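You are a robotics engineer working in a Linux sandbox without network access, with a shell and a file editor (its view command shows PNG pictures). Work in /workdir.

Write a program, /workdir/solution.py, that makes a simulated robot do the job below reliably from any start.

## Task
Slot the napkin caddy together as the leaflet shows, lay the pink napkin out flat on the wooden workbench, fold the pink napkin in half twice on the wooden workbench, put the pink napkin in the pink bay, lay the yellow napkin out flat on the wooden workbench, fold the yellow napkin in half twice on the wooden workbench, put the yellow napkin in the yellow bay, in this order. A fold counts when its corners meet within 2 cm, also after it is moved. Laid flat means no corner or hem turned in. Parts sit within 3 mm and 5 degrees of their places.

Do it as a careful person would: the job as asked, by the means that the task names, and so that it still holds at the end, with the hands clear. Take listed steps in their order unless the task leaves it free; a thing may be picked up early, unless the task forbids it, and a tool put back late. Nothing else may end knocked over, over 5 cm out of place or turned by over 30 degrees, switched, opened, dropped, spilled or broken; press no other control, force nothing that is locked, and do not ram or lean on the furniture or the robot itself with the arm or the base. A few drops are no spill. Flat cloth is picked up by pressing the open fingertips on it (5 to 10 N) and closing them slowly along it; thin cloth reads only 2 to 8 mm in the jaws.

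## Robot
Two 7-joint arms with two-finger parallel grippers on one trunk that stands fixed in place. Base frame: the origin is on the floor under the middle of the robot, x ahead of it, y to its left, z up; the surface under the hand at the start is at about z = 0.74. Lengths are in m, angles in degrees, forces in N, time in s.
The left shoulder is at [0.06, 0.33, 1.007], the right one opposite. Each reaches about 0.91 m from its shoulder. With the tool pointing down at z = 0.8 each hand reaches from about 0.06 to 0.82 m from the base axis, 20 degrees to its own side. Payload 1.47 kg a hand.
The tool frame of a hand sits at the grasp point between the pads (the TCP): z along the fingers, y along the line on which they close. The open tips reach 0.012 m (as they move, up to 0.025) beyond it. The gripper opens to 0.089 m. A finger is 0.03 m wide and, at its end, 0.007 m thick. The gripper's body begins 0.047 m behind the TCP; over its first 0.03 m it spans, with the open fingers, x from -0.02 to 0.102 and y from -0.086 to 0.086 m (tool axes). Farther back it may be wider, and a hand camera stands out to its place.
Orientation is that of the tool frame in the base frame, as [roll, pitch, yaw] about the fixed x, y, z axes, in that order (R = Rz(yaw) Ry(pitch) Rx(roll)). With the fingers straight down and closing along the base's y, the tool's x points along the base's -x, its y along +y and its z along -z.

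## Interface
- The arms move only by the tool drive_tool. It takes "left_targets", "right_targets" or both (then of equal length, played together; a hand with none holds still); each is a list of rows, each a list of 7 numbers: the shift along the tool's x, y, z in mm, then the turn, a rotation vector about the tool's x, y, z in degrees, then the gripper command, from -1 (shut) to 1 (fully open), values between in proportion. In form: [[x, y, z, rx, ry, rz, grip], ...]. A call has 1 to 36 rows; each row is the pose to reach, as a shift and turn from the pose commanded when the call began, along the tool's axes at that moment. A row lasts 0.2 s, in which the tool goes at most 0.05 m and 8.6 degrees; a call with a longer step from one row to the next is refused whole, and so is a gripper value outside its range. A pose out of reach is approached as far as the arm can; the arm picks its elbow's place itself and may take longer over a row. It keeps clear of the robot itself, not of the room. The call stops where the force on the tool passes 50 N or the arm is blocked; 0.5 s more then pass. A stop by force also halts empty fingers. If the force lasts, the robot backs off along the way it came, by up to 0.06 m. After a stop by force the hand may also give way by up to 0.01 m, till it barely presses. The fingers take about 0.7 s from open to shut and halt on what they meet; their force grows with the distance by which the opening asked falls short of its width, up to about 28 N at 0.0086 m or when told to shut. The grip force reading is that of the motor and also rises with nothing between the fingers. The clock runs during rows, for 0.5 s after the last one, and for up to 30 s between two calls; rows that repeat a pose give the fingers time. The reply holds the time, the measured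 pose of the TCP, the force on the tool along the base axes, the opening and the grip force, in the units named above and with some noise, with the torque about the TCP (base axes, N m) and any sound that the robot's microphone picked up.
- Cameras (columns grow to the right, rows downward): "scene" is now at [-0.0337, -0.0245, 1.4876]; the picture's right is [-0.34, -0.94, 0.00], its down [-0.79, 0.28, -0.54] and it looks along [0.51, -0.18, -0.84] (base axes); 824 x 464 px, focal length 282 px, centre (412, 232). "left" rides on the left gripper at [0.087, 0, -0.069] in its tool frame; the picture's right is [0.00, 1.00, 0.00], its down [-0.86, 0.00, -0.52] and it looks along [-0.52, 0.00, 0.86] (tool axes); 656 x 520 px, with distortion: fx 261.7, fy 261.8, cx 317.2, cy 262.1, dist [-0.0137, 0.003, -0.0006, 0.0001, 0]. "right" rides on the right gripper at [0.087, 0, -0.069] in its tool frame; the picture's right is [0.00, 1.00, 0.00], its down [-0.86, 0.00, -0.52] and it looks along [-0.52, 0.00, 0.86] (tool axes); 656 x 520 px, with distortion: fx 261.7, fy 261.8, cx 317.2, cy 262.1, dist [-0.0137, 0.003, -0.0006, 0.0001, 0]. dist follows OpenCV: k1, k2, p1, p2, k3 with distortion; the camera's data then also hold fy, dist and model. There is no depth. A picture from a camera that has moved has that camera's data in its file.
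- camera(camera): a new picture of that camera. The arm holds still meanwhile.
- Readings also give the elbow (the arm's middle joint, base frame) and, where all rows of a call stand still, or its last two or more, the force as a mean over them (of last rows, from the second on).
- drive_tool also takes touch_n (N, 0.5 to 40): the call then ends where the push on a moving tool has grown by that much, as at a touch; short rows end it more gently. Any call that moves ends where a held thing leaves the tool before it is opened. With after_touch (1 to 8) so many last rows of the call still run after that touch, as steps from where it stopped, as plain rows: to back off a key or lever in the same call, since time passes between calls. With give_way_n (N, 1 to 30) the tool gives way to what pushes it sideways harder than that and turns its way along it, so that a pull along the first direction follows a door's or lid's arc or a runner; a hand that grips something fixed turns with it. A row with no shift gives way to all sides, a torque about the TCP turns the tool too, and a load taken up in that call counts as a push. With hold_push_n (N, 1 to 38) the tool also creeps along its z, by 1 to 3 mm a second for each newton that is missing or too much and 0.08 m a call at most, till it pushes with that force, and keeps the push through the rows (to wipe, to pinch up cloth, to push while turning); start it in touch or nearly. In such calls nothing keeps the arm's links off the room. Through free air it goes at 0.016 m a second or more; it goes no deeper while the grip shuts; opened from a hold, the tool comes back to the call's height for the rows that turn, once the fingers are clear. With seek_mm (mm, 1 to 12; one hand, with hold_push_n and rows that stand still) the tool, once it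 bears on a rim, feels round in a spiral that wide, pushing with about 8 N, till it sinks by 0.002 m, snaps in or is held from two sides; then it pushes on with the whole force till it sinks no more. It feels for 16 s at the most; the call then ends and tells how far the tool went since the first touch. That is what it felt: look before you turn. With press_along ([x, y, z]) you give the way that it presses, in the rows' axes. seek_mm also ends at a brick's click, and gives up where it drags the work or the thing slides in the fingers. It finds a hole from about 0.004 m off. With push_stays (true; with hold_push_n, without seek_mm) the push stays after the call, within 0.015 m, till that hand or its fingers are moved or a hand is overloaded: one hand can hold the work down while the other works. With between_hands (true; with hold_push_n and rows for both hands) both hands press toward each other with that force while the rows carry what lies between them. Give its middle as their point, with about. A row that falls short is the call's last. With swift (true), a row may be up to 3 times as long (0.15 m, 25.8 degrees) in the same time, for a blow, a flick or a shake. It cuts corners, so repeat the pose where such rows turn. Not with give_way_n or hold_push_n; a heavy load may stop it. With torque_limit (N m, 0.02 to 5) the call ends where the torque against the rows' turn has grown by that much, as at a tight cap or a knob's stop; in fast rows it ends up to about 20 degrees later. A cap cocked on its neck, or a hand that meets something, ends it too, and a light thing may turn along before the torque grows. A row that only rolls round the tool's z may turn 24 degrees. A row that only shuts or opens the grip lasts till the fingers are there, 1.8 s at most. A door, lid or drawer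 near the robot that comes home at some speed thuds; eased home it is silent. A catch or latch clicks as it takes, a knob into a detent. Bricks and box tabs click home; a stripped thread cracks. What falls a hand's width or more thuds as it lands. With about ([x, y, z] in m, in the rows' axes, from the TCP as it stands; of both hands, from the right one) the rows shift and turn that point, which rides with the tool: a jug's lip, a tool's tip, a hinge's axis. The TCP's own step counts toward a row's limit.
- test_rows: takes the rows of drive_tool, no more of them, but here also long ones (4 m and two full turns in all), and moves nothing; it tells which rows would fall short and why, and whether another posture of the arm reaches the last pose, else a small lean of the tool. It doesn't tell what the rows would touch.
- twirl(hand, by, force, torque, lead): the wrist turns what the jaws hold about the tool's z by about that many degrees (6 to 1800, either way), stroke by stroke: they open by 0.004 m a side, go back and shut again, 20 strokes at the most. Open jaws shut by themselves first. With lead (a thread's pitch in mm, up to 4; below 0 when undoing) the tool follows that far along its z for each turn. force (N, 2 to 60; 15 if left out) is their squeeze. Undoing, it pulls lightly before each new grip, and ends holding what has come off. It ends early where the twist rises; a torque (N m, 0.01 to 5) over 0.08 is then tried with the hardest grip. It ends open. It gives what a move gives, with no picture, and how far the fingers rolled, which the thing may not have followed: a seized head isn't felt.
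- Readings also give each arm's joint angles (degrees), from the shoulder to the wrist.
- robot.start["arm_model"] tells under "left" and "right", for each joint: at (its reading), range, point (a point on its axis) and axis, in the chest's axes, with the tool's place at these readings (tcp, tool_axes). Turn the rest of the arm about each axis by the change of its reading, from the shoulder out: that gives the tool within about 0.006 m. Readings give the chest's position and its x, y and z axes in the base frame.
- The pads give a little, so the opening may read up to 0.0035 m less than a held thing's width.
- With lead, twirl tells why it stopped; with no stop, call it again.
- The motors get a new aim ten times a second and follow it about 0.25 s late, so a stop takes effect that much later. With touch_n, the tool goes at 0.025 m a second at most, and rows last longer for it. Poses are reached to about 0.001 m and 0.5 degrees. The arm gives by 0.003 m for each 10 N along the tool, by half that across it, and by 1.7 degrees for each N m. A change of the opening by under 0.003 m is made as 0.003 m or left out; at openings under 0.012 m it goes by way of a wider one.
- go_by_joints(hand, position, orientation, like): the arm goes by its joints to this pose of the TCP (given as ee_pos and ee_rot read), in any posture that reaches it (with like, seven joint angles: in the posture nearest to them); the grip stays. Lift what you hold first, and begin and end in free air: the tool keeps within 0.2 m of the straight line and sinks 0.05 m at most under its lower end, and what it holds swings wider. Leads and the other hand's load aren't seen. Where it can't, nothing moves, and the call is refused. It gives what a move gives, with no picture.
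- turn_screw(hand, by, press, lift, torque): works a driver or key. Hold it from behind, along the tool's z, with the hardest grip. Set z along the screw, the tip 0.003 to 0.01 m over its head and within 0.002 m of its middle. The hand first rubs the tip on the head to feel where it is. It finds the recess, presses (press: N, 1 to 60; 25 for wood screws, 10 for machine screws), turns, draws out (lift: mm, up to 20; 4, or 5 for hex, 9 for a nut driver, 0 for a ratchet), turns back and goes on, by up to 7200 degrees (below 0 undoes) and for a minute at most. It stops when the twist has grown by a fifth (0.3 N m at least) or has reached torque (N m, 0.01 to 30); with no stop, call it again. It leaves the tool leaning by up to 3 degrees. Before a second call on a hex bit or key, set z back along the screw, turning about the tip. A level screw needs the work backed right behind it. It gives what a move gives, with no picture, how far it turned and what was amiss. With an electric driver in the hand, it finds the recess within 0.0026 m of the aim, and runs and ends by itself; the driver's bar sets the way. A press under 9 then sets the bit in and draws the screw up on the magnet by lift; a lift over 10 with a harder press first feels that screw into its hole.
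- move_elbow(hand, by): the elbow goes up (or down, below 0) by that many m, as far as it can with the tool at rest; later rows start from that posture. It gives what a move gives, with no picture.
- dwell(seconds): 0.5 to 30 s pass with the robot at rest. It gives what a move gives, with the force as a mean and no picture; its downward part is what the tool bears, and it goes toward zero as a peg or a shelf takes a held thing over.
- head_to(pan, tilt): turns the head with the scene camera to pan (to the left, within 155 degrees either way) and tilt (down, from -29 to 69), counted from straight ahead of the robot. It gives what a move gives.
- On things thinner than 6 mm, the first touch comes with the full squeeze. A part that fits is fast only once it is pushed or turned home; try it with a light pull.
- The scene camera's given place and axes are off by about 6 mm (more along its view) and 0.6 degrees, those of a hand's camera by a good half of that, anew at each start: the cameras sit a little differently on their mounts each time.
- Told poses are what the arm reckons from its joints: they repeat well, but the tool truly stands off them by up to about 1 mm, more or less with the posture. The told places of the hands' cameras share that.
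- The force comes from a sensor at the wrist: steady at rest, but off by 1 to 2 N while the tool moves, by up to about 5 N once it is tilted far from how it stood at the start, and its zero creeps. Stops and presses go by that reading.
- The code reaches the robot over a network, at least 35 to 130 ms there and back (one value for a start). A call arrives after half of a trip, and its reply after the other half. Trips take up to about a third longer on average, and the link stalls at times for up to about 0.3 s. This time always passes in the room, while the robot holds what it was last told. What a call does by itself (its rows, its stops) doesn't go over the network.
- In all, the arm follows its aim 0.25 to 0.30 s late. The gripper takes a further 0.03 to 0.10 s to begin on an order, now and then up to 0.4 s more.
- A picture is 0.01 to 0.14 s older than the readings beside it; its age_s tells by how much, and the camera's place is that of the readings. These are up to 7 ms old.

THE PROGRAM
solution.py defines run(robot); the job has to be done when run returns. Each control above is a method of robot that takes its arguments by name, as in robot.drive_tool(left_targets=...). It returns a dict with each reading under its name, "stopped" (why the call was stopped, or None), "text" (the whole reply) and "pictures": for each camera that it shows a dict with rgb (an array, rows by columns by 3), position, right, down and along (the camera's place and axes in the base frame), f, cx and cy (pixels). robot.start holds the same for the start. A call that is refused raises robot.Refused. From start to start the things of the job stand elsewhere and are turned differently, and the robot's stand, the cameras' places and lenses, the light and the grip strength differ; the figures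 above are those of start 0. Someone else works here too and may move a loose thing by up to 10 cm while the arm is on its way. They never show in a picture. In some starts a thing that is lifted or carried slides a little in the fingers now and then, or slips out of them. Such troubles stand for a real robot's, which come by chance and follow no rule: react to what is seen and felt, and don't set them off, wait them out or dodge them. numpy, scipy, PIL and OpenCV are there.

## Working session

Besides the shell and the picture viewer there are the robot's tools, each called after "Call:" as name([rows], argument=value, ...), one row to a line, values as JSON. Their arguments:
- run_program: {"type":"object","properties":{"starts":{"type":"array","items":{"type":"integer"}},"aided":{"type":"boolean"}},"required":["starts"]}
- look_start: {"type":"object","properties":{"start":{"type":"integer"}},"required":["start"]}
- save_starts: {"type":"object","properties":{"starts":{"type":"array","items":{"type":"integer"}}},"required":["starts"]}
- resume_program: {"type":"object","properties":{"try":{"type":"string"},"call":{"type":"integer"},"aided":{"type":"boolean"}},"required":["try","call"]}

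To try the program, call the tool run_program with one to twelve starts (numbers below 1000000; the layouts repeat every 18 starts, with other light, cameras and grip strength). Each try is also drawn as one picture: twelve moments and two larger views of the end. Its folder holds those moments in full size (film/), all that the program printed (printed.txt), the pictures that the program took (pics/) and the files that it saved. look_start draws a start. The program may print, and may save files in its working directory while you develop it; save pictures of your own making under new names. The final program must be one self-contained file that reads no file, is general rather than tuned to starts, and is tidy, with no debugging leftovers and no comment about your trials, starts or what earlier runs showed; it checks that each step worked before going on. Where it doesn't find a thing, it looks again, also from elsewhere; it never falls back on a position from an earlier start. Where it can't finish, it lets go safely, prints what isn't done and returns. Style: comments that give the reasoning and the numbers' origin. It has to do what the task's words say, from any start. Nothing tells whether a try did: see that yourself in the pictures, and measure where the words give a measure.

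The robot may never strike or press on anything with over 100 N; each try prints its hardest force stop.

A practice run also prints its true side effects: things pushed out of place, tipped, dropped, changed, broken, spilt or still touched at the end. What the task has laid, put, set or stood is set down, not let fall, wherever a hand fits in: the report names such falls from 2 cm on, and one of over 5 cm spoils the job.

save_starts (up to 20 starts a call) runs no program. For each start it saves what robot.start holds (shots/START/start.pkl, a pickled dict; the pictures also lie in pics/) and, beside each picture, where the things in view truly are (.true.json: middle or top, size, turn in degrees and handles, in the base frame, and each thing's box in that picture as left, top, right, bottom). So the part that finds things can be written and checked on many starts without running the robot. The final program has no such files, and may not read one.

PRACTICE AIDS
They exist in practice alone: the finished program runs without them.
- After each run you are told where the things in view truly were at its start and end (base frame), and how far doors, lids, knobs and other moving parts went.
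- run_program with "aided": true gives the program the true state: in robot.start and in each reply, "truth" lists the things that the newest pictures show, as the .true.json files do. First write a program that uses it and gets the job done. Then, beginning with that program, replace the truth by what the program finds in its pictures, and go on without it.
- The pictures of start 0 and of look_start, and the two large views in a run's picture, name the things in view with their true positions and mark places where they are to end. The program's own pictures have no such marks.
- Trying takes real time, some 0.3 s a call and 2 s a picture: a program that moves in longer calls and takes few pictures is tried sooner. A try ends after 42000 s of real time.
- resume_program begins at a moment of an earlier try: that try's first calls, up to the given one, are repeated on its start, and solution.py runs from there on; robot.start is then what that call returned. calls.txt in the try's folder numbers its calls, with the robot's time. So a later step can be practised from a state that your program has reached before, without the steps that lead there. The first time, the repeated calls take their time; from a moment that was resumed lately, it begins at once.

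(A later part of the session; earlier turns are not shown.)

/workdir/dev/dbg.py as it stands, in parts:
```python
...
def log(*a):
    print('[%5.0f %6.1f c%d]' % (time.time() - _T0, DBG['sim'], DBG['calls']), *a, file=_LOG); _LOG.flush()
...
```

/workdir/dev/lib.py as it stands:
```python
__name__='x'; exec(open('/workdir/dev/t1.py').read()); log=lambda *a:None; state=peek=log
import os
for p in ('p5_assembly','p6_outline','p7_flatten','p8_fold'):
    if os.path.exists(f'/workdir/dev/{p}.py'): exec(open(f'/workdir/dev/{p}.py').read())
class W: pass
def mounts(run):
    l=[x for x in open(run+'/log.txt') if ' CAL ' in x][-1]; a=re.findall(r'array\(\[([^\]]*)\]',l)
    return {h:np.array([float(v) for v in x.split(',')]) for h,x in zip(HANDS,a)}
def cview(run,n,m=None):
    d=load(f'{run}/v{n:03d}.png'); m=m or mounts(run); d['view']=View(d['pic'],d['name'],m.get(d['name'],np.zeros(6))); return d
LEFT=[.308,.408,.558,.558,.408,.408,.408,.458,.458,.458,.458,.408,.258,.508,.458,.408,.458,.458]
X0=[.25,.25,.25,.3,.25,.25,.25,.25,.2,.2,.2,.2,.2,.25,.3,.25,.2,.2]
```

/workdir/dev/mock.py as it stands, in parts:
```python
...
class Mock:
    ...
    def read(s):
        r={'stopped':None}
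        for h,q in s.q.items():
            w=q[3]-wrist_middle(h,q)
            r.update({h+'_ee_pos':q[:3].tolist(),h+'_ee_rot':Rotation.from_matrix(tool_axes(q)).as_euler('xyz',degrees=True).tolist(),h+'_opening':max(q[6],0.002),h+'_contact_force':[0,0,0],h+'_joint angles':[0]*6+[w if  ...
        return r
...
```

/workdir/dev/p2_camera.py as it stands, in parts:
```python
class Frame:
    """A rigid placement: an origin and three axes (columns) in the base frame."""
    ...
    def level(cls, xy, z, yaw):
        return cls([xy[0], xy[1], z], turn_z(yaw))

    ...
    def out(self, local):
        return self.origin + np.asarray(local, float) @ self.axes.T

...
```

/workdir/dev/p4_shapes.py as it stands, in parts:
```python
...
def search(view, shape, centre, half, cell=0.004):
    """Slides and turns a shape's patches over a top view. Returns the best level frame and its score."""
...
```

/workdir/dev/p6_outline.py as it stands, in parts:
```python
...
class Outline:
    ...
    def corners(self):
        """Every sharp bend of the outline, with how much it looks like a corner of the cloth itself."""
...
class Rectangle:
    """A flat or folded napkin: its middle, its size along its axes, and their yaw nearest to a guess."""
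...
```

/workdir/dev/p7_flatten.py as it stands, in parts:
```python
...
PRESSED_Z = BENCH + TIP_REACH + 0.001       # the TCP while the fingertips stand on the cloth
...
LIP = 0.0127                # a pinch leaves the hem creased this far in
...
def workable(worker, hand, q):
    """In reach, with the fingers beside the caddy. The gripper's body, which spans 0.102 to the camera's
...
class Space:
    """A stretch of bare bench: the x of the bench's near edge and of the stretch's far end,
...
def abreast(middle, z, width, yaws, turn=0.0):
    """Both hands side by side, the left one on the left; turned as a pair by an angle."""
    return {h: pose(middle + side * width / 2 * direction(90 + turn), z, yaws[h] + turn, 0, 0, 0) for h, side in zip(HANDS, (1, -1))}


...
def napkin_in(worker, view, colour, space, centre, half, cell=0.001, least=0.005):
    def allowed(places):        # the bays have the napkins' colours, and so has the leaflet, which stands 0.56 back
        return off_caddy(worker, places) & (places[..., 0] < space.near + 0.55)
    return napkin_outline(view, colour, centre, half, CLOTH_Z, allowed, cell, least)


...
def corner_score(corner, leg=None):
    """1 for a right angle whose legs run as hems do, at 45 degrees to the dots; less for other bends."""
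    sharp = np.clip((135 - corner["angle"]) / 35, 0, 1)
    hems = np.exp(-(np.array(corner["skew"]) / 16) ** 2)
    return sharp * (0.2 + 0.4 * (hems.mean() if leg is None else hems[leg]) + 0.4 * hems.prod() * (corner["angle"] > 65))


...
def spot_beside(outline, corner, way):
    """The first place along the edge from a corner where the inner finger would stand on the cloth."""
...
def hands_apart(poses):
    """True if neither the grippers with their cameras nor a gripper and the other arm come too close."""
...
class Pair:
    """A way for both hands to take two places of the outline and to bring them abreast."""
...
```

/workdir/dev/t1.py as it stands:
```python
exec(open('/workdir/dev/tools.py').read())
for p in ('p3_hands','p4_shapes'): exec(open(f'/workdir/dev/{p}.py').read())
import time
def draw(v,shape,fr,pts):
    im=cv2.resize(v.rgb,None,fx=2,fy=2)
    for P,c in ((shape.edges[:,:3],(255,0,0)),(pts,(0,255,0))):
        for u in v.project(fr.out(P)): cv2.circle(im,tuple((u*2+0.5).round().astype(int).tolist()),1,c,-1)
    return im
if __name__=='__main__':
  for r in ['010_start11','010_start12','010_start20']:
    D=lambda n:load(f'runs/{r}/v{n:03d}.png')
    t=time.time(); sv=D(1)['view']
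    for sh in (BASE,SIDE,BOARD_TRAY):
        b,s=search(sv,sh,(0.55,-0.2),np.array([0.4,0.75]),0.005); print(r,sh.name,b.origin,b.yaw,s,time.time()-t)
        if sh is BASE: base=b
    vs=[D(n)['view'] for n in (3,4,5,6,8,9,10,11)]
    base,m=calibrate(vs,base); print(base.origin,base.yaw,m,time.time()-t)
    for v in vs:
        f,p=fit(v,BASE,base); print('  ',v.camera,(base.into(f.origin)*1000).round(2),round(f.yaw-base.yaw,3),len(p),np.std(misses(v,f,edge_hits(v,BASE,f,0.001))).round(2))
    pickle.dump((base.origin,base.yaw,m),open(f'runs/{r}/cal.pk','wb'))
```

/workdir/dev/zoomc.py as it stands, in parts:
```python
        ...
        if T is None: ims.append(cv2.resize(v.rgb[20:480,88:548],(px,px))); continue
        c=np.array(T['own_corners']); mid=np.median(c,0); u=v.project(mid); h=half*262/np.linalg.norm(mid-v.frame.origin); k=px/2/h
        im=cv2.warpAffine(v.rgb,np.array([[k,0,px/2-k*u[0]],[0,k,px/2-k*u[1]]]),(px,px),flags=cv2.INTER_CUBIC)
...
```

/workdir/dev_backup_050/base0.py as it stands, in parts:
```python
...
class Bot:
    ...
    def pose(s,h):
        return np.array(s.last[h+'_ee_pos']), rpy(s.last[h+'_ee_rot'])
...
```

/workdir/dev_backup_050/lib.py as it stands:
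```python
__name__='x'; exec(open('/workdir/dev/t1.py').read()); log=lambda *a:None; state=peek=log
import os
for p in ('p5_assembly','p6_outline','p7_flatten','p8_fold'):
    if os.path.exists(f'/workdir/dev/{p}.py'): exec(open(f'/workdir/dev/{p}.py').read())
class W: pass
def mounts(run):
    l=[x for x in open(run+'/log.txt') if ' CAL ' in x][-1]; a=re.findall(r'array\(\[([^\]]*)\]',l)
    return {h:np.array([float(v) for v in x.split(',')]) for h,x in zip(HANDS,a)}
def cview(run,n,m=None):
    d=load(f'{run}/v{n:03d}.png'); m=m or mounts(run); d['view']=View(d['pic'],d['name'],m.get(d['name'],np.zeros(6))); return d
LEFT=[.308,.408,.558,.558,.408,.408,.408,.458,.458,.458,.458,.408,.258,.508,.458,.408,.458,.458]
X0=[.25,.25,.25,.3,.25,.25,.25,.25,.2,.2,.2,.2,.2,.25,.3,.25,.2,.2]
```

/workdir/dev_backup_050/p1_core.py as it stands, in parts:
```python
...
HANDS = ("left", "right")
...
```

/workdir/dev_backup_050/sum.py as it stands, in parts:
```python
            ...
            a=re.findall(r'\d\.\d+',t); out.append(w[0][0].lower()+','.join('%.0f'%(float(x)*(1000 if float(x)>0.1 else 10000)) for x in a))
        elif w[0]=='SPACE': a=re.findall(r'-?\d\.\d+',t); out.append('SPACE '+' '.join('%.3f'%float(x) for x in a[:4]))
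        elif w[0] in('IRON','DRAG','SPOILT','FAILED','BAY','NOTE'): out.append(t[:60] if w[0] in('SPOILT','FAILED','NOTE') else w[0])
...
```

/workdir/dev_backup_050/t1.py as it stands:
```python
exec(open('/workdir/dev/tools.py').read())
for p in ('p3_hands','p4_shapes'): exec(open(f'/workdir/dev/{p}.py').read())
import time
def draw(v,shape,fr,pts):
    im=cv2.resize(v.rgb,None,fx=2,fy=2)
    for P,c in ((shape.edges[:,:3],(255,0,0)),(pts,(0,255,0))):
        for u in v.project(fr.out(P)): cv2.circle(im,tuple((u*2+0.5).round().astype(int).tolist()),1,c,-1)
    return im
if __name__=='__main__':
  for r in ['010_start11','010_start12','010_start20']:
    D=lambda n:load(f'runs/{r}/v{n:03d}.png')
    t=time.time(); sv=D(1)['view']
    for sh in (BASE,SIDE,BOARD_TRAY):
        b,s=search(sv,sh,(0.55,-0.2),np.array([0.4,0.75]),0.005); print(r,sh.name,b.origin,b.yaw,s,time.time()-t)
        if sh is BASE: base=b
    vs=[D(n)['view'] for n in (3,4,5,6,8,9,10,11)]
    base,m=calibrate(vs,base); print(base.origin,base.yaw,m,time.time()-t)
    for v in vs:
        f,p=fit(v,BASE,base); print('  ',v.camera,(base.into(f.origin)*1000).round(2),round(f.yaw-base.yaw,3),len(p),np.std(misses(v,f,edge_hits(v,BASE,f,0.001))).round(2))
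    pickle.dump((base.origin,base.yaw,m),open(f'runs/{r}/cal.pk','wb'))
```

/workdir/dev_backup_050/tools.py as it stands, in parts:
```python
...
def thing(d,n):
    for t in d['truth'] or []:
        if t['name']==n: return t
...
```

View /workdir/dev/v.png

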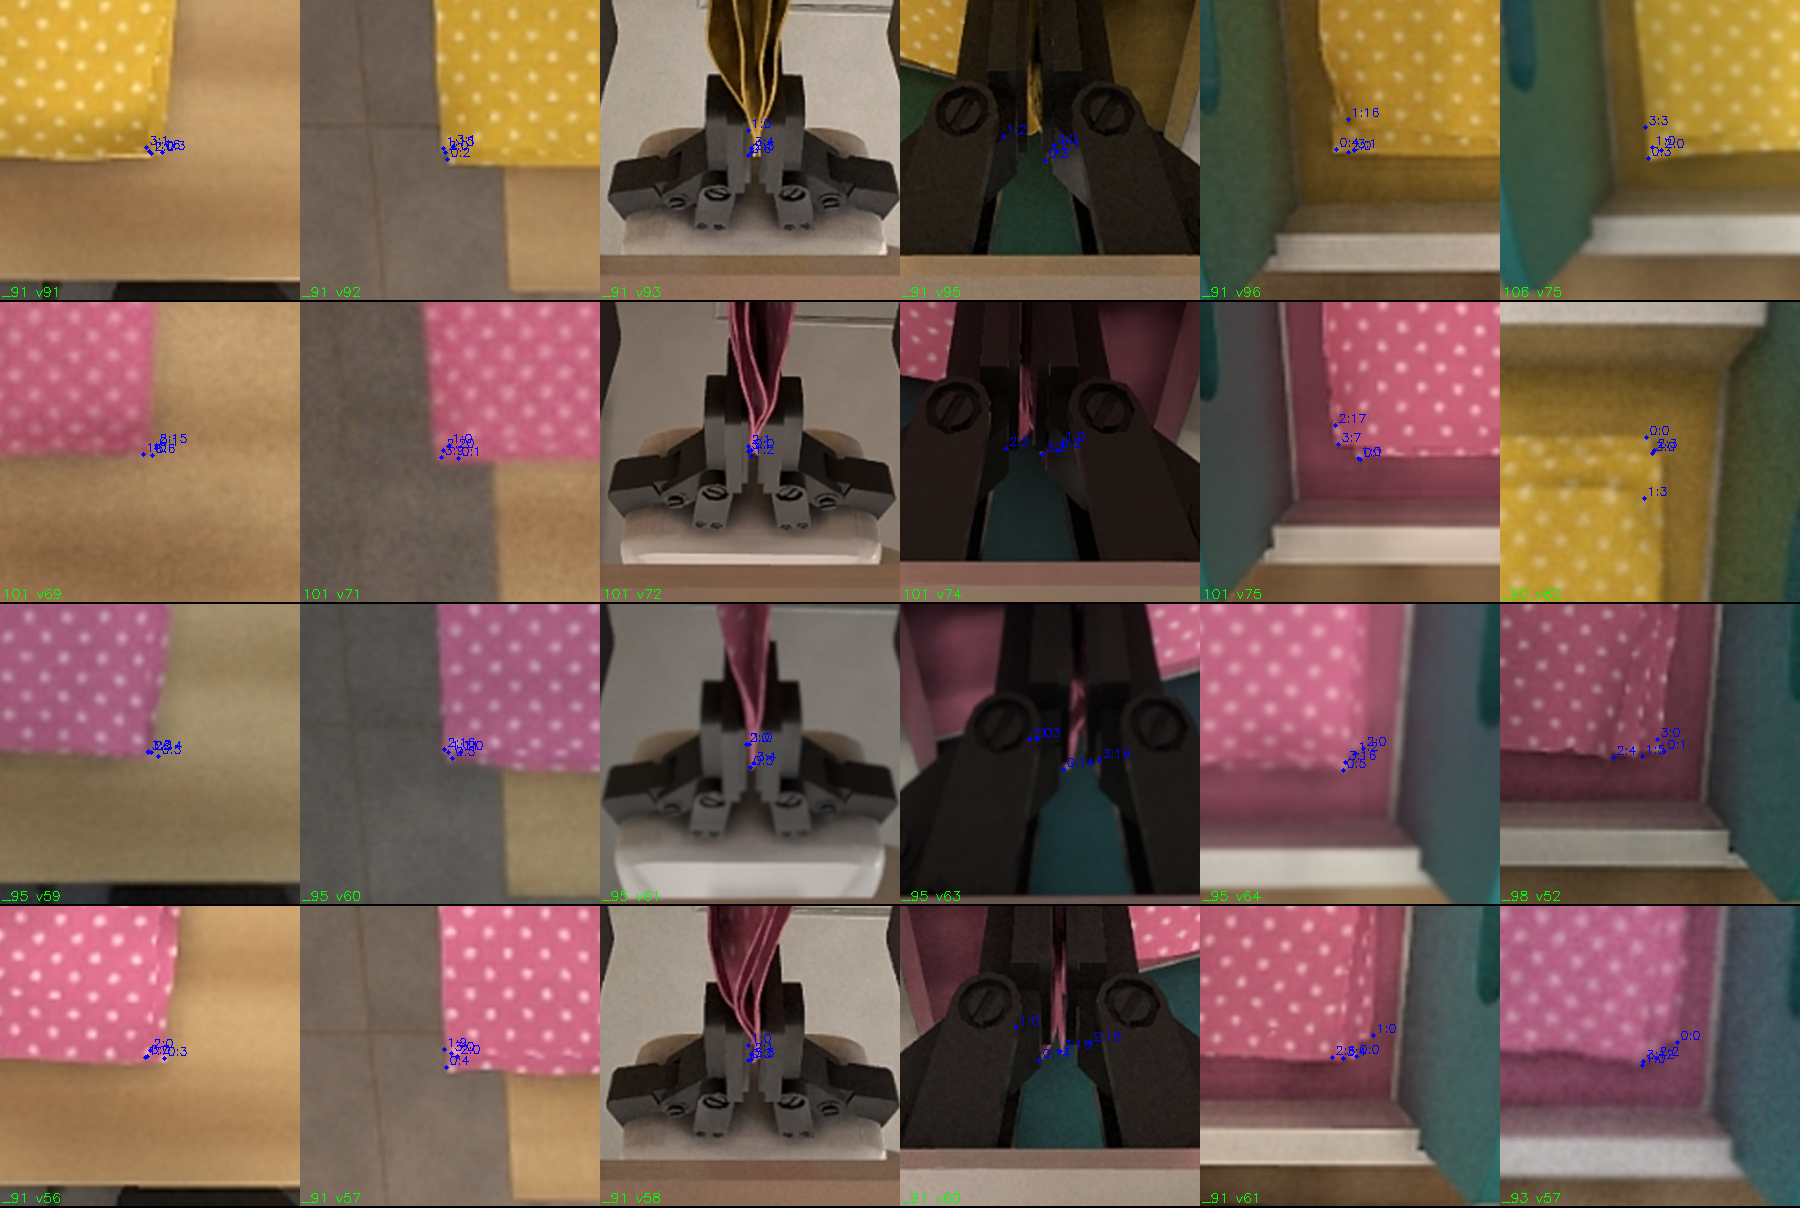

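```bash
cd /workdir && cat dev/lg.sh; dev/lg.sh 051_98 281 284 260; dev/lg.sh 051_98 306 311 300; dev/lg.sh 051_98 428 435 260; dev/lg.sh 051_106 466 468 260; echo; dev/lg.sh 051_90 465 488 170
```

```text
#!/bin/bash
awk -v a=$2 -v b=$3 '{match($0,/c[0-9]+\]/); c=substr($0,RSTART+1,RLENGTH-2)+0; if(c>=a&&c<=b) print}' /workdir/runs/${1/_/_start}/log.txt | grep -vE "'hand'|pic v" | sed -e 's/^\[[^c]*c/c/' -e 's/array//g' -e 's/np.float64//g' -e 's/\b0\.\([0-9]\)/.\1/g' -e 's/, / /g' | cut -c1-${4:-200}
c281]     l[.2203 .2046 .8002][-178.2 -.1 45.7] F[.2 -.3 -.1] o0.0000 j7=82 
c282]     l[.2208 .2044 .7677][-178.2 -.1 45.7] F[.0 -.6 -.4] o0.0000 j7=82 
c283]    {'hold_push_n': 4} l[.2184 .2067 .7664][-178.8 .0 45.7] F[.8 .2 4.8] o0.0128 j7=69  left hand out of reach approached as far as the arm can: row 3 (row 3: the arm would meet the robot's body; short by .003 m and .0 degrees)
c284]     l[.2176 .2074 .9271][-178.7 .1 45.8] F[-.2 -.3 -.4] o0.0600 j7=70 
c306]     l[.4324 .222 .8][-179.9 .0 90.6] F[.2 -.5 -.4] o0.0296 j7=108 r[.4352 .0066 .7998][-180.0 -.1 -89.2] F[.0 .2 .4] o0.0300 j7=130 
c307]     l[.4321 .222 .7668][-179.9 .0 90.7] F[.1 -.4 -.3] o0.0296 j7=110 r[.4349 .0064 .7671][-180.0 -.1 -89.2] F[-.1 .2 .4] o0.0300 j7=129 
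c308]     l[.4294 .222 .768][-179.9 .0 90.7] F[.3 -.4 .4] o0.0008 j7=110 r[.432 .0063 .7673][-180.0 -.1 -89.2] F[.0 .3 .2] o0.0016 j7=129 
c308] LIP [.0008 .0016]
c309]     l[.2077 .2193 .79][-179.9 .0 90.6] F[.2 -.5 -.4] o0.0008 j7=163 r[.2034 .0046 .777][-179.9 .3 -89.6] F[.0 .3 .4] o0.0016 j7=157  left hand out of reach approached as far as the arm can: row 20 (row 20: the arm would meet the robot's body; short by .015 m and .0 degrees)
c310]     l[.2015 .2196 .7773][180.0 .0 90.6] F[.0 -.4 .9] o0.0008 j7=171 r[.2036 .0045 .7772][-179.9 .3 -89.6] F[.0 .3 .4] o0.0016 j7=157 
c311]     l[.2013 .2197 .7774][180.0 .0 90.6] F[.15 -.35 -.06] o0.0448 j7=171 r[.2037 .0046 .7771][-179.8 -.2 -89.5] F[-.13 .25 .37] o0.0452 j7=157 
c428]     r[.2198 .2212 .7997][-178.4 .0 44.4] F[-.5 .5 .0] o0.0000 j7=29 
c429]     r[.2198 .2209 .7677][-178.4 .0 44.4] F[-.5 .7 .5] o0.0000 j7=29 
c430]    {'hold_push_n': 4} r[.1984 .2433 .7629][-179.0 .0 44.3] F[.0 -.5 4.3] o0.0608 j7=32 
c431]     r[.1984 .2424 .8601][-178.8 .0 44.3] F[-.6 .6 .2] o0.0604 j7=32  right hand out of reach approached as far as the arm can: row 4 (row 4: the arm would meet the other arm; short by .033 m and .0 degrees)
c432]     r[.1985 .2424 .86][-178.8 .1 44.3] F[-.5 .6 .2] o0.0604 j7=32  right hand out of reach approached as far as the arm can: row 1 (row 1: the arm would meet the other arm; short by .035 m and .0 degrees)
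c432] IRON right [.1881 .2531] [-.7006  .7136]
c433]     r[.1985 .2424 .86][-178.8 .1 44.3] F[-.6 .6 .1] o0.0604 j7=32  right hand out of reach approached as far as the arm can: row 1 (row 1: the arm would meet the other arm; short by .035 m and .0 degrees)
c434]     r[.1985 .2424 .86][-178.8 .1 44.3] F[-.5 .6 .2] o0.0604 j7=32  right hand out of reach approached as far as the arm can: row 1 (row 1: the arm would meet the other arm; short by .035 m and .0 degrees)
c466]     l[.2437 .1975 .768][-178.3 .0 45.1] F[-.4 .1 -.4] o0.0000 j7=80 
c467]    {'hold_push_n': 4} l[.2252 .2156 .7625][-179.0 .0 45.0] F[-.3 -.6 2.2] o0.0598 j7=66  left hand out of reach approached as far as the arm can: row 8 (row 8: the arm would meet the robot's body; short by .004 m and .0 degrees)
c468]     l[.2258 .2158 .9291][-179.0 -.1 45.0] F[-.3 .0 -.2] o0.0595 j7=67 
c468] IRON left [.212  .2293] [-.7075  .7067]

c465] STATE seen area .992 open .97 top .752 d [245 249 251 251 357 347] [[.266 -.174 .747] [.511 -.158 .751] [.506 .091 .741] [.255 .077 .741]] 
c465] RECT [ .3858 -.0409] 3.2 [252.7 255.8] [.7 8.2 2.9 4.1] 2.7 6.0
c467]     l[.2867 .0468 .8001][-178.4 .0 48.4] F[.7 .6 -.8] o0.0000 j7=99 
c468]     l[.287 .0469 .7676][-178.3 .0 48.4] F[.9 .2 -.5] o0.0000 j7=102 
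c469]    {'hold_push_n': 4} l[.2657 .0661 .7624][-179.1 .1 48.2] F[1.6 .9 1.6] o0.0605 j7=101 
c470]     l[.2653 .0669 .9287][-178.9 .1 48.2] F[.4 .5 -.6] o0.0601 j7=94 
c470] IRON left [.2538 .077 ] [-.7459  .666 ]
c472]     l[.2962 -.1414 .7997][178.4 -.1 -41.9] F[.8 .5 -.3] o0.0000 j7=20 
c473]     l[.2956 -.142 .7677][178.5 -.1 -41.9] F[1.0 .1 -.4] o0.0000 j7=20 
c474]    {'hold_push_n': 4} l[.2767 -.1639 .7621][178.8 -.1 -41.9] F[1.7 1.1 3.2] o0.0608 j7=24 
c475]     l[.2762 -.1633 .9282][178.4 .0 -41.9] F[.5 .3 -.2] o0.0605 j7=24 
c475] IRON left [ .2659 -.1752] [-.666  -.7459]
c477]     l[.4749 .0592 .8001][-178.5 -.1 -42.1] F[.9 .5 -.6] o0.0000 j7=-6 
c478]     l[.475 .0592 .7677][-178.5 .0 -41.6] F[.9 .3 -.7] o0.0000 j7=-6 
c479]    {'hold_push_n': 4} l[.4949 .0807 .7622][-178.8 -.1 -41.6] F[.3 -.3 2.9] o0.0605 j7=-10 
c480]     l[.4945 .0802 .9288][-178.6 -.1 -41.6] F[.7 .5 -.6] o0.0601 j7=-10 
c480] IRON left [.5044 .0919] [.666  .7459]
c482]     l[.48 -.1251 .7998][178.6 .0 48.1] F[.5 .6 -.3] o0.0000 j7=94 
c483]     l[.4803 -.1251 .7675][178.5 .0 48.2] F[.7 .7 -.5] o0.0000 j7=94 
c484]    {'hold_push_n': 4} l[.5031 -.1447 .7596][178.7 .0 48.1] F[.1 .8 2.1] o0.0608 j7=94 
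c485]     l[.502 -.1441 .9282][178.5 .0 48.1] F[.4 .7 -.7] o0.0601 j7=94 
c485] IRON left [ .5134 -.1548] [ .7459 -.666 ]
c487]     l[.3165 -.0408 1.0537][-180.0 -13.1 .0] F[.85 .47 -.86] o0.0888 j7=64 
c488] STATE seen area .300 open .3 top .786 d [142 184 117 121 44 169] [[.312 -.101 .741] [.251 .028 .741] [.347 -.129 .741] [.41 -.03 .74]] 
c488] RECT [ .3639 -.0278] 27.3 [122.9 163.1] [ 5.6 23.1 16.9  3.6] 24.6 27.9
```

```bash
cd /workdir && python3 dev/sh2.py 300 pink 051_99:41-46,50,54 051_102:39-42,46,47,52,58 051_104:45,46 && cp dev/v.png dev/v1.png; dev/lg.sh 051_99 253 271 230
```

```text
c253] STATE seen area .993 open .99 top .752 d [251 250 249 248 358 347] [[.464 .011 .746] [.463 .262 .742] [.213 .267 .741] [.216 .018 .741]] 
c253] PAIR 2.243288352617148
c253] TWO FLIP {'left': (([.2336 .0131]) ([-.3955 -.9185]) (156.70577516064077)) 'right': (([.4503 .0104]) ([-.0628 -.998 ]) (-183.59982742732316))} {'left': (90.0) 'right': (-270.0)} 89.29894364857103
c256]     l[.2386 .0245 .8002][-178.1 -.1 -23.5] F[.2 -.1 .3] o0.0301 j7=39 r[.4508 .0226 .7996][-178.1 -.1 -3.5] F[.1 .1 .3] o0.0301 j7=40 
c257]     l[.2379 .0242 .7672][-178.1 .0 -23.4] F[.7 -.1 .3] o0.0301 j7=40 r[.4514 .0228 .7683][-178.0 -.1 -3.5] F[.2 .2 .0] o0.0301 j7=40 
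c258]    {'hold_push_n': 10} l[.2454 .0352 .7654][-178.1 -.4 -23.3] F[-.4 -1.8 7.6] o0.0032 j7=39 r[.4539 .0386 .7658][-177.3 -.2 -3.8] F[.2 -2.0 9.7] o0.0079 j7=40 
c259]     l[.2441 .0382 .7809][179.9 .1 -23.4] F[.6 .1 .4] o0.0020 j7=34 r[.4522 .0377 .7788][179.3 .0 -3.8] F[.2 -.2 .1] o0.0079 j7=44 
c260]     l[.2463 .0351 .785][-179.9 -.4 -23.3] F[.6 .2 .2] o0.0020 j7=35 r[.4532 .0389 .7852][-179.9 -.4 -3.7] F[.0 .0 -.1] o0.0079 j7=43 
c260] PINCH 2 [.002 .0079]
c261]     l[.2926 .2328 1.0506][-179.9 .0 -84.1] F[.3 .0 .2] o0.0020 j7=-32 r[.3134 .0322 1.0495][-179.8 .0 -84.1] F[.1 .1 .0] o0.0000 j7=140 stopped in row 25 (right hand): the held thing left the tool; the commanded pose is now 
c262]    {'touch_n': 2} l[.3011 .2627 1.0501][-179.9 -.1 -90.1] F[.4 -.2 .0] o0.0020 j7=-40 r[.3012 .0023 1.0504][-179.8 .1 -90.1] F[.1 -.1 .0] o0.0000 j7=145 
c262] WIDTH .25539999999999996 [.002 .0]
c263]     l[.4419 .2607 .7897][179.9 .0 -90.1] F[.4 .0 .4] o0.0020 j7=-43 r[.4421 .0044 .7902][179.7 .1 -90.2] F[.1 .2 .3] o0.0000 j7=128 
c264]     l[.4409 .2603 .7894][179.9 .0 -90.1] F[.14 .04 .32] o0.0448 j7=-43 r[.4411 .0041 .7901][179.7 .1 -90.2] F[.07 .06 .17] o0.0452 j7=128 
c265]     l[.4407 .2607 .8803][180.0 .0 -90.0] F[.2 .3 .1] o0.0448 j7=-48 r[.4409 .0045 .8796][179.8 .1 -90.2] F[.3 .3 -.2] o0.0452 j7=130 
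c266]     r[.4402 .0046 .9295][179.8 .1 -90.2] F[.0 .1 -.1] o0.0452 j7=130 
c268]     r[.2694 -.5498 1.0003][179.9 .0 69.8] F[.08 .08 .22] o0.0452 j7=-115 
c269]     l[.4414 .2605 .9303][180.0 .0 -90.1] F[.0 -.2 .2] o0.0452 j7=-49 
c271]     l[.2795 .1322 1.0531][-179.8 -13.1 -.2] F[.35 -.03 -.21] o0.0887 j7=52 
```

View /workdir/dev/v1.png

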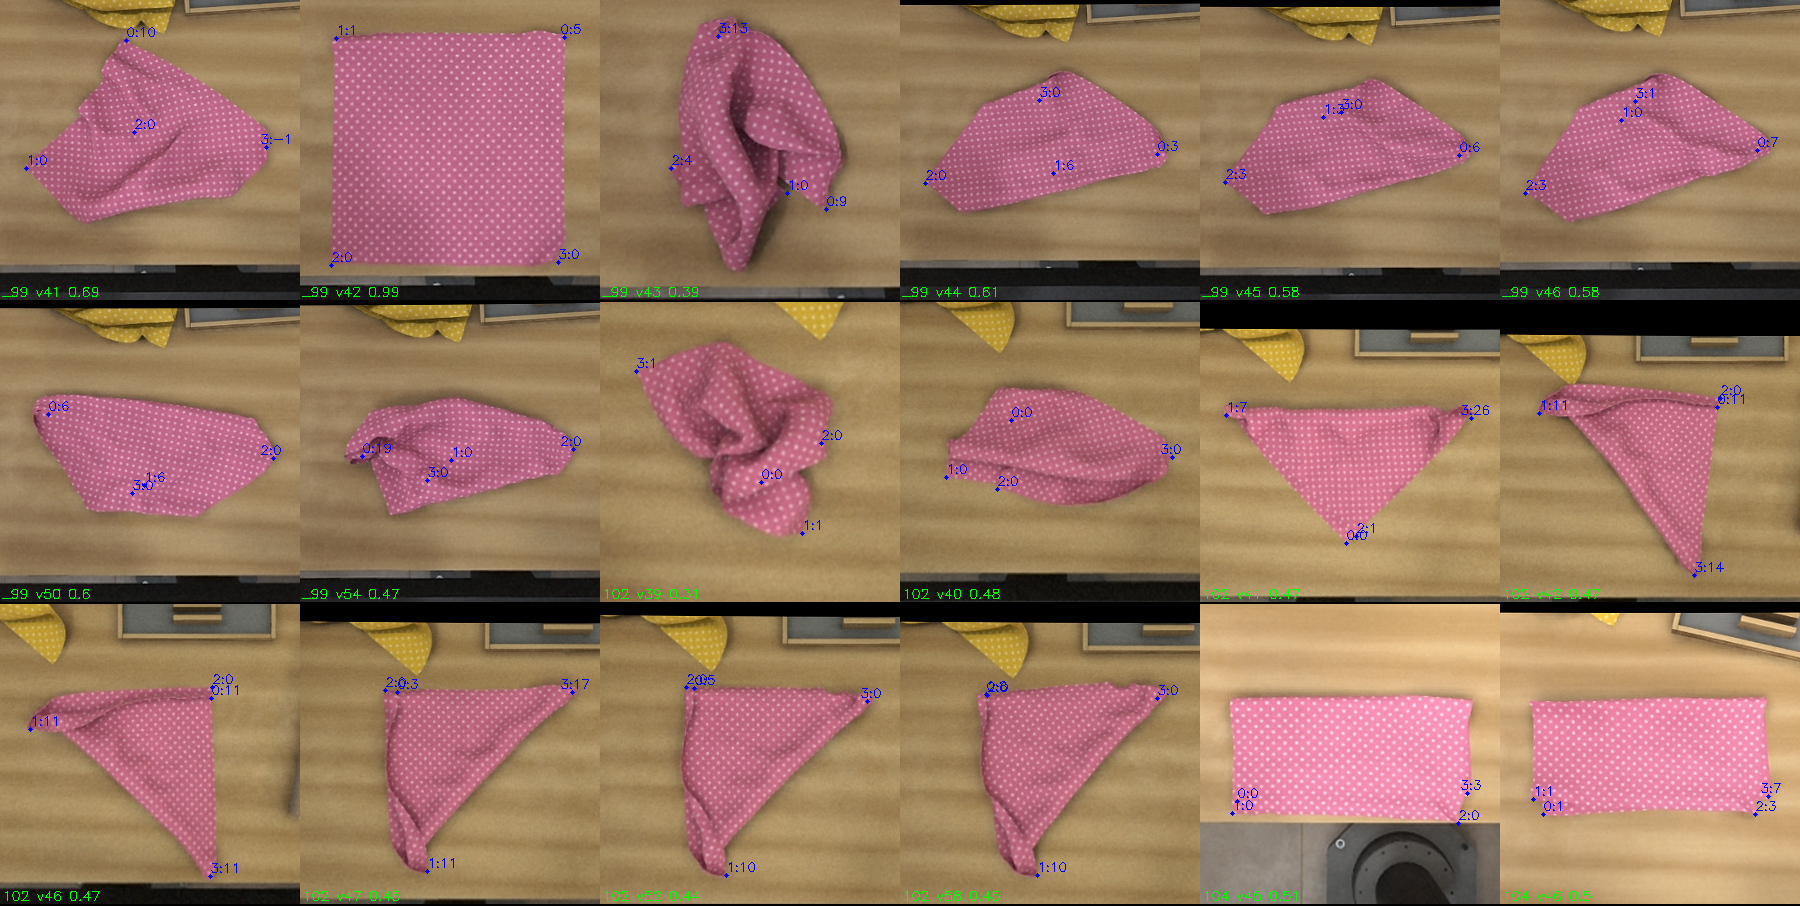

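```bash
cd /workdir && cat > dev/f1.py <<'EOF'
import sys,re,ast,numpy as np
# f1.py runs : first folds: A,B,C,D heights before; C,D moves; A-C, B-D after
for r in sys.argv[1:]:
    flat=None; lip=''
    for l in open(r+'/log.txt'):
        if ' LIP ' in l: lip=l.split('LIP')[1].strip().replace('0.00','')
        m=re.search(r'STATE (\w+).* d \[[^\]]*\] (\[\[.*\]\])',l)
        if not m: continue
        c=np.array(ast.literal_eval(m.group(2)))*1000
        if m.group(1)=='FLAT':
            far=np.argsort(-c[:,0]); o=sorted(far[:2],key=lambda i:-c[i,1])+sorted(far[2:],key=lambda i:-c[i,1]); flat=c[o]
        elif m.group(1)=='seen' and flat is not None:
            c=c[o]; f=lambda v:str(np.round(v).astype(int).tolist()).replace(' ','')
            print(r[-6:],'h',f(flat[:,2]-741),'len',f([flat[0,0]-flat[2,0],flat[1,0]-flat[3,0]]),lip,'dC',f(c[2]-flat[2]),'dD',f(c[3]-flat[3]),'A-C',f(c[0]-c[2]),'B-D',f(c[1]-c[3])); flat=None
EOF
python3 dev/f1.py runs/051_*
cat > dev/t20.py <<'EOF'
exec(open('/workdir/dev/lib.py').read())
r='/workdir/runs/051_start99'; w=W(); w.caddy=Frame.level((0.555,-0.229),0.748,3); sp=Space(0.201,0.501,0.132,0.461)
for n in (44,45,46,50):
    d=cview(r,n); T=thing(d,'pink napkin'); o=napkin_in(w,d['view'],'pink',sp,T['centre'][:2],0.3); cs=o.corners()
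    print(n,[(c['tip'].round(3).tolist(),round(c['angle']),round(corner_score(c),2)) for c in cs])
    for a,b in itertools.permutations(cs,2):
        length=np.linalg.norm(a['tip']-b['tip']); wr=0.001*((b['index']-a['index'])%len(o.points))
        if 0.15<length<0.32 and wr<1.3*length:
            ends=spot_beside(o,a,1),spot_beside(o,b,-1); why=[]
            for order,flips in itertools.product((ends,ends[::-1]),itertools.product((90,-90),repeat=2)):
                p=Pair(order,flips)
                if abs(p.turn)<125:
                    st=[{h:pose(pl,PRESSED_Z,y,0,0,0) for h,(pl,_,y) in p.spots.items()},abreast(np.array([sp.near-0.03,sp.y]),0.93,p.width,p.yaws),abreast(np.array([sp.release,sp.y]),0.79,p.width,p.yaws)]
                    why.append('%d:'%p.turn+','.join(('' if hands_apart(s) else 'X')+''.join(h[0] for h in HANDS if not workable(w,h,s[h])) for s in st))
            print('  ',round(length,3),round(wr/length,2),why)
EOF
python3 dev/t20.py
```

```text
art101 h [9,7,0,10] len [248,249] [17, 17] dC [-2,-1,0] dD [-1,-5,-4] A-C [1,0,1] B-D [4,-6,2]
art101 h [0,10,0,0] len [253,246] [0.0, 17] dC [-2,2,0] dD [0,4,0] A-C [1,-5,13] B-D [-2,-2,1]
art104 h [9,8,0,13] len [248,247] [16, 19] dC [2,-9,0] dD [10,-12,-10] A-C [-13,5,0] B-D [-33,10,-3]
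art106 h [3,7,0,0] len [248,250] [18, 18] dC [-1,0,0] dD [1,2,0] A-C [15,-8,11] B-D [0,3,2]
art106 h [10,12,9,6] len [245,248] [18, 18] dC [-3,0,-4] dD [1,-1,0] A-C [-3,5,2] B-D [-2,2,-1]
tart90 h [0,14,-1,10] len [252,241] [0.0, 16] dC [9,4,1] dD [6,2,1] A-C [56,-3,2] B-D [0,12,14]
tart90 h [0,6,7,9] len [249,247] [2, 16] dC [4,9,-2] dD [0,6,-5] A-C [-22,-2,8] B-D [-7,-7,1]
tart90 h [10,10,12,0] len [237,246] [16, 16] dC [-5,2,-6] dD [-1,0,0] A-C [-5,6,2] B-D [-1,2,1]
tart91 h [10,9,0,1] len [245,250] [15, 15] dC [0,1,0] dD [0,0,1] A-C [-2,5,0] B-D [-3,1,0]
tart91 h [15,0,0,0] len [243,248] [15, 0.0] dC [0,-1,0] dD [2,1,0] A-C [-1,-4,1] B-D [-3,-1,9]
tart91 h [11,10,0,9] len [245,246] [15, 15] dC [-1,0,0] dD [-1,-1,-4] A-C [2,2,0] B-D [0,4,0]
tart93 h [10,15,7,0] len [250,243] [17, 17] dC [0,2,-7] dD [0,-1,0] A-C [-1,-1,0] B-D [-4,4,3]
tart93 h [14,9,0,0] len [245,248] [17, 17] dC [1,2,0] dD [1,3,0] A-C [-3,-6,0] B-D [0,-1,1]
tart93 h [0,12,0,10] len [253,242] [17, 17] dC [0,0,0] dD [0,-2,-2] A-C [0,-5,10] B-D [1,0,1]
tart95 h [11,11,0,0] len [250,248] [16, 16] dC [0,1,0] dD [0,0,0] A-C [-3,-2,0] B-D [-2,0,0]
tart95 h [11,6,2,0] len [248,255] [16, 16] dC [0,0,-2] dD [-1,0,0] A-C [-2,-4,6] B-D [1,-1,9]
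tart95 h [9,5,1,0] len [250,246] [16, 16] dC [0,0,-1] dD [-1,0,0] A-C [2,-8,1] B-D [-6,-8,4]
tart98 h [0,12,-1,9] len [251,240] [08, 16] dC [1,1,0] dD [-4,0,-4] A-C [-3,0,0] B-D [-4,4,1]
tart98 h [7,10,-5,-1] len [251,244] [12, 16] dC [8,9,5] dD [-2,7,0] A-C [-4,-9,6] B-D [-2,-9,-1]
44 [([0.344, -0.014], 89, np.float64(0.2)), ([0.311, 0.324], 91, np.float64(1.0))]
45 [([0.359, -0.014], 74, np.float64(0.24)), ([0.32, 0.326], 90, np.float64(0.98))]
46 [([0.352, -0.024], 67, np.float64(0.27)), ([0.295, 0.307], 92, np.float64(1.0)), ([0.255, 0.248], 133, np.float64(0.03))]
   0.289 1.02 ['18:,l,', '18:,l,', '18:X,Xl,X', '18:,l,']
50 [([0.362, -0.025], 103, np.float64(0.5)), ([0.432, 0.297], 84, np.float64(0.21)), ([0.289, 0.225], 122, np.float64(0.15))]
   0.161 1.05 ['-60:X,X,X', '-60:X,r,r', '-60:Xl,X,X', '-60:Xl,Xr,Xr', '119:Xr,X,X', '119:Xr,X,X', '119:Xr,l,l', '119:Xr,Xl,Xl']
   0.261 1.09 ['15:,l,', '15:,l,', '15:X,Xl,X', '15:,l,']
```

```bash
cd /workdir && cat > dev/f2.py <<'EOF'
exec(open('/workdir/dev/lib.py').read())
import ast
f=lambda v:str(np.round(v).astype(int).tolist()).replace(' ','')
def ends(o,yaw):
    R=Rectangle(o,yaw); loc=(o.points-R.middle)@np.column_stack([R.ahead,R.left]); out=[]
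    for ax in (0,1):
        for s in (1,-1):
            band=loc[np.abs(s*loc[:,1-ax]-(R.size[1-ax]/2-0.02))<0.008]
            out.append(np.median(band[band[:,ax]>0,ax])-np.median(band[band[:,ax]<0,ax]))
    return R,np.array(out)*1000
for r in sys.argv[1:]:
    L=open(r+'/log.txt').read().split('\n'); stage=None; w=W(); w.caddy=Frame.level((5,5),0,0)
    for i,l in enumerate(L):
        if ' pic v' in l: pic=int(l.split('pic v')[1][:3])
        if ' SPACE ' in l: a=[float(x) for x in re.findall(r'-?\d\.\d+',l.split('SPACE')[1])]; sp=Space(*a[:4])
        if ' FACE ' in l and stage=='strip': stage='f2'
        m=re.search(r'STATE (\w+).* d \[[^\]]*\] (\[\[.*\]\])',l)
        if not m: continue
        c=np.array(ast.literal_eval(m.group(2)))*1000
        if m.group(1)=='FLAT':
            far=np.argsort(-c[:,0]); o=sorted(far[:2],key=lambda i:-c[i,1])+sorted(far[2:],key=lambda i:-c[i,1]); stage='f1'
        elif m.group(1)=='seen' and stage in('f1','f2','strip'):
            c=c[o]; d=cview(r,pic); col=[k for k in('pink','yellow') if thing(d,k+' napkin') and np.abs(np.array(thing(d,k+' napkin')['own_corners'])[o]*1000-c).max()<1]
            if not col: continue
            R,e=ends(napkin_in(w,d['view'],col[0],sp,np.array(thing(d,col[0]+' napkin')['centre'][:2]),0.25),0)
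            if stage=='f1': print(r[-6:],'v%d'%pic,'F1 A-C',f(c[0]-c[2]),'B-D',f(c[1]-c[3]),'w',f(e[:2]),'len far/near',f(e[2:]),end=' '); stage='strip'
            elif stage=='strip': last=R.size[1]
            else: print('| seen %.0f F2 v%d C-D'%(last*1000,pic),f(c[2]-c[3]),'A-B',f(c[0]-c[1]),'x',f(e[:2]),'y',f(e[2:]),end=''); stage=None
        if m.group(1)=='FLAT': print()
EOF
python3 dev/f2.py runs/051_* 2>&1 | grep -v "^$"
```

```text
art101 v67 F1 A-C [1,0,1] B-D [4,-6,2] w [125,125] len far/near [263,256] | seen 253 F2 v69 C-D [6,-1,15] A-B [-1,2,5] x [132,127] y [131,128]
art101 v83 F1 A-C [1,-5,13] B-D [-2,-2,1] w [125,128] len far/near [260,255] | seen 253 F2 v85 C-D [-2,3,9] A-B [-1,4,1] x [130,128] y [128,126]
art104 v44 F1 A-C [-13,5,0] B-D [-33,10,-3] w [127,134] len far/near [263,254] 
art106 v52 F1 A-C [15,-8,11] B-D [0,3,2] w [126,127] len far/near [263,256] | seen 254 F2 v54 C-D [-1,1,10] A-B [15,0,1] x [132,129] y [132,133]
art106 v68 F1 A-C [-3,5,2] B-D [-2,2,-1] w [129,127] len far/near [257,257] | seen 251 F2 v70 C-D [3,0,2] A-B [2,-9,1] x [132,127] y [129,127]
tart90 v48 F1 A-C [56,-3,2] B-D [0,12,14] w [113,114] len far/near [262,259] 
tart90 v60 F1 A-C [-22,-2,8] B-D [-7,-7,1] w [138,129] len far/near [261,257] | seen 255 F2 v62 C-D [23,10,18] A-B [1,2,1] x [132,137] y [130,130]
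tart90 v75 F1 A-C [-5,6,2] B-D [-1,2,1] w [129,127] len far/near [260,257] | seen 256 F2 v77 C-D [8,10,3] A-B [-1,-1,1] x [130,127] y [128,128]
tart91 v54 F1 A-C [-2,5,0] B-D [-3,1,0] w [127,126] len far/near [258,257] | seen 253 F2 v56 C-D [-1,3,7] A-B [0,-5,3] x [131,129] y [131,130]
tart91 v70 F1 A-C [-1,-4,1] B-D [-3,-1,9] w [126,125] len far/near [261,254] 
tart91 v89 F1 A-C [2,2,0] B-D [0,4,0] w [124,126] len far/near [263,259] | seen 256 F2 v91 C-D [4,4,16] A-B [-1,-5,2] x [131,128] y [131,131]
tart93 v50 F1 A-C [-1,-1,0] B-D [-4,4,3] w [126,127] len far/near [265,255] | seen 255 F2 v52 C-D [-1,5,5] A-B [3,-3,2] x [130,128] y [128,127]
tart93 v71 F1 A-C [-3,-6,0] B-D [0,-1,1] w [125,126] len far/near [259,257] 
tart93 v85 F1 A-C [0,-5,10] B-D [1,0,1] w [126,127] len far/near [257,257] | seen 253 F2 v87 C-D [7,2,14] A-B [4,0,0] x [133,127] y [122,126]
tart95 v48 F1 A-C [-3,-2,0] B-D [-2,0,0] w [128,127] len far/near [263,256] 
tart95 v57 F1 A-C [-2,-4,6] B-D [1,-1,9] w [129,127] len far/near [257,255] | seen 256 F2 v59 C-D [3,2,14] A-B [2,4,3] x [133,130] y [129,128]
tart95 v72 F1 A-C [2,-8,1] B-D [-6,-8,4] w [125,127] len far/near [257,255] | seen 250 F2 v74 C-D [-8,-8,4] A-B [2,6,0] x [133,128] y [129,125]
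tart98 v45 F1 A-C [-3,0,0] B-D [-4,4,1] w [122,130] len far/near [257,253] | seen 252 F2 v47 C-D [2,3,6] A-B [0,-5,5] x [131,128] y [131,128]
tart98 v61 F1 A-C [-4,-9,6] B-D [-2,-9,-1] w [125,125] len far/near [258,261] | seen 255 F2 v63 C-D [-2,-10,10] A-B [-1,3,7] x [132,127] y [129,127]
```

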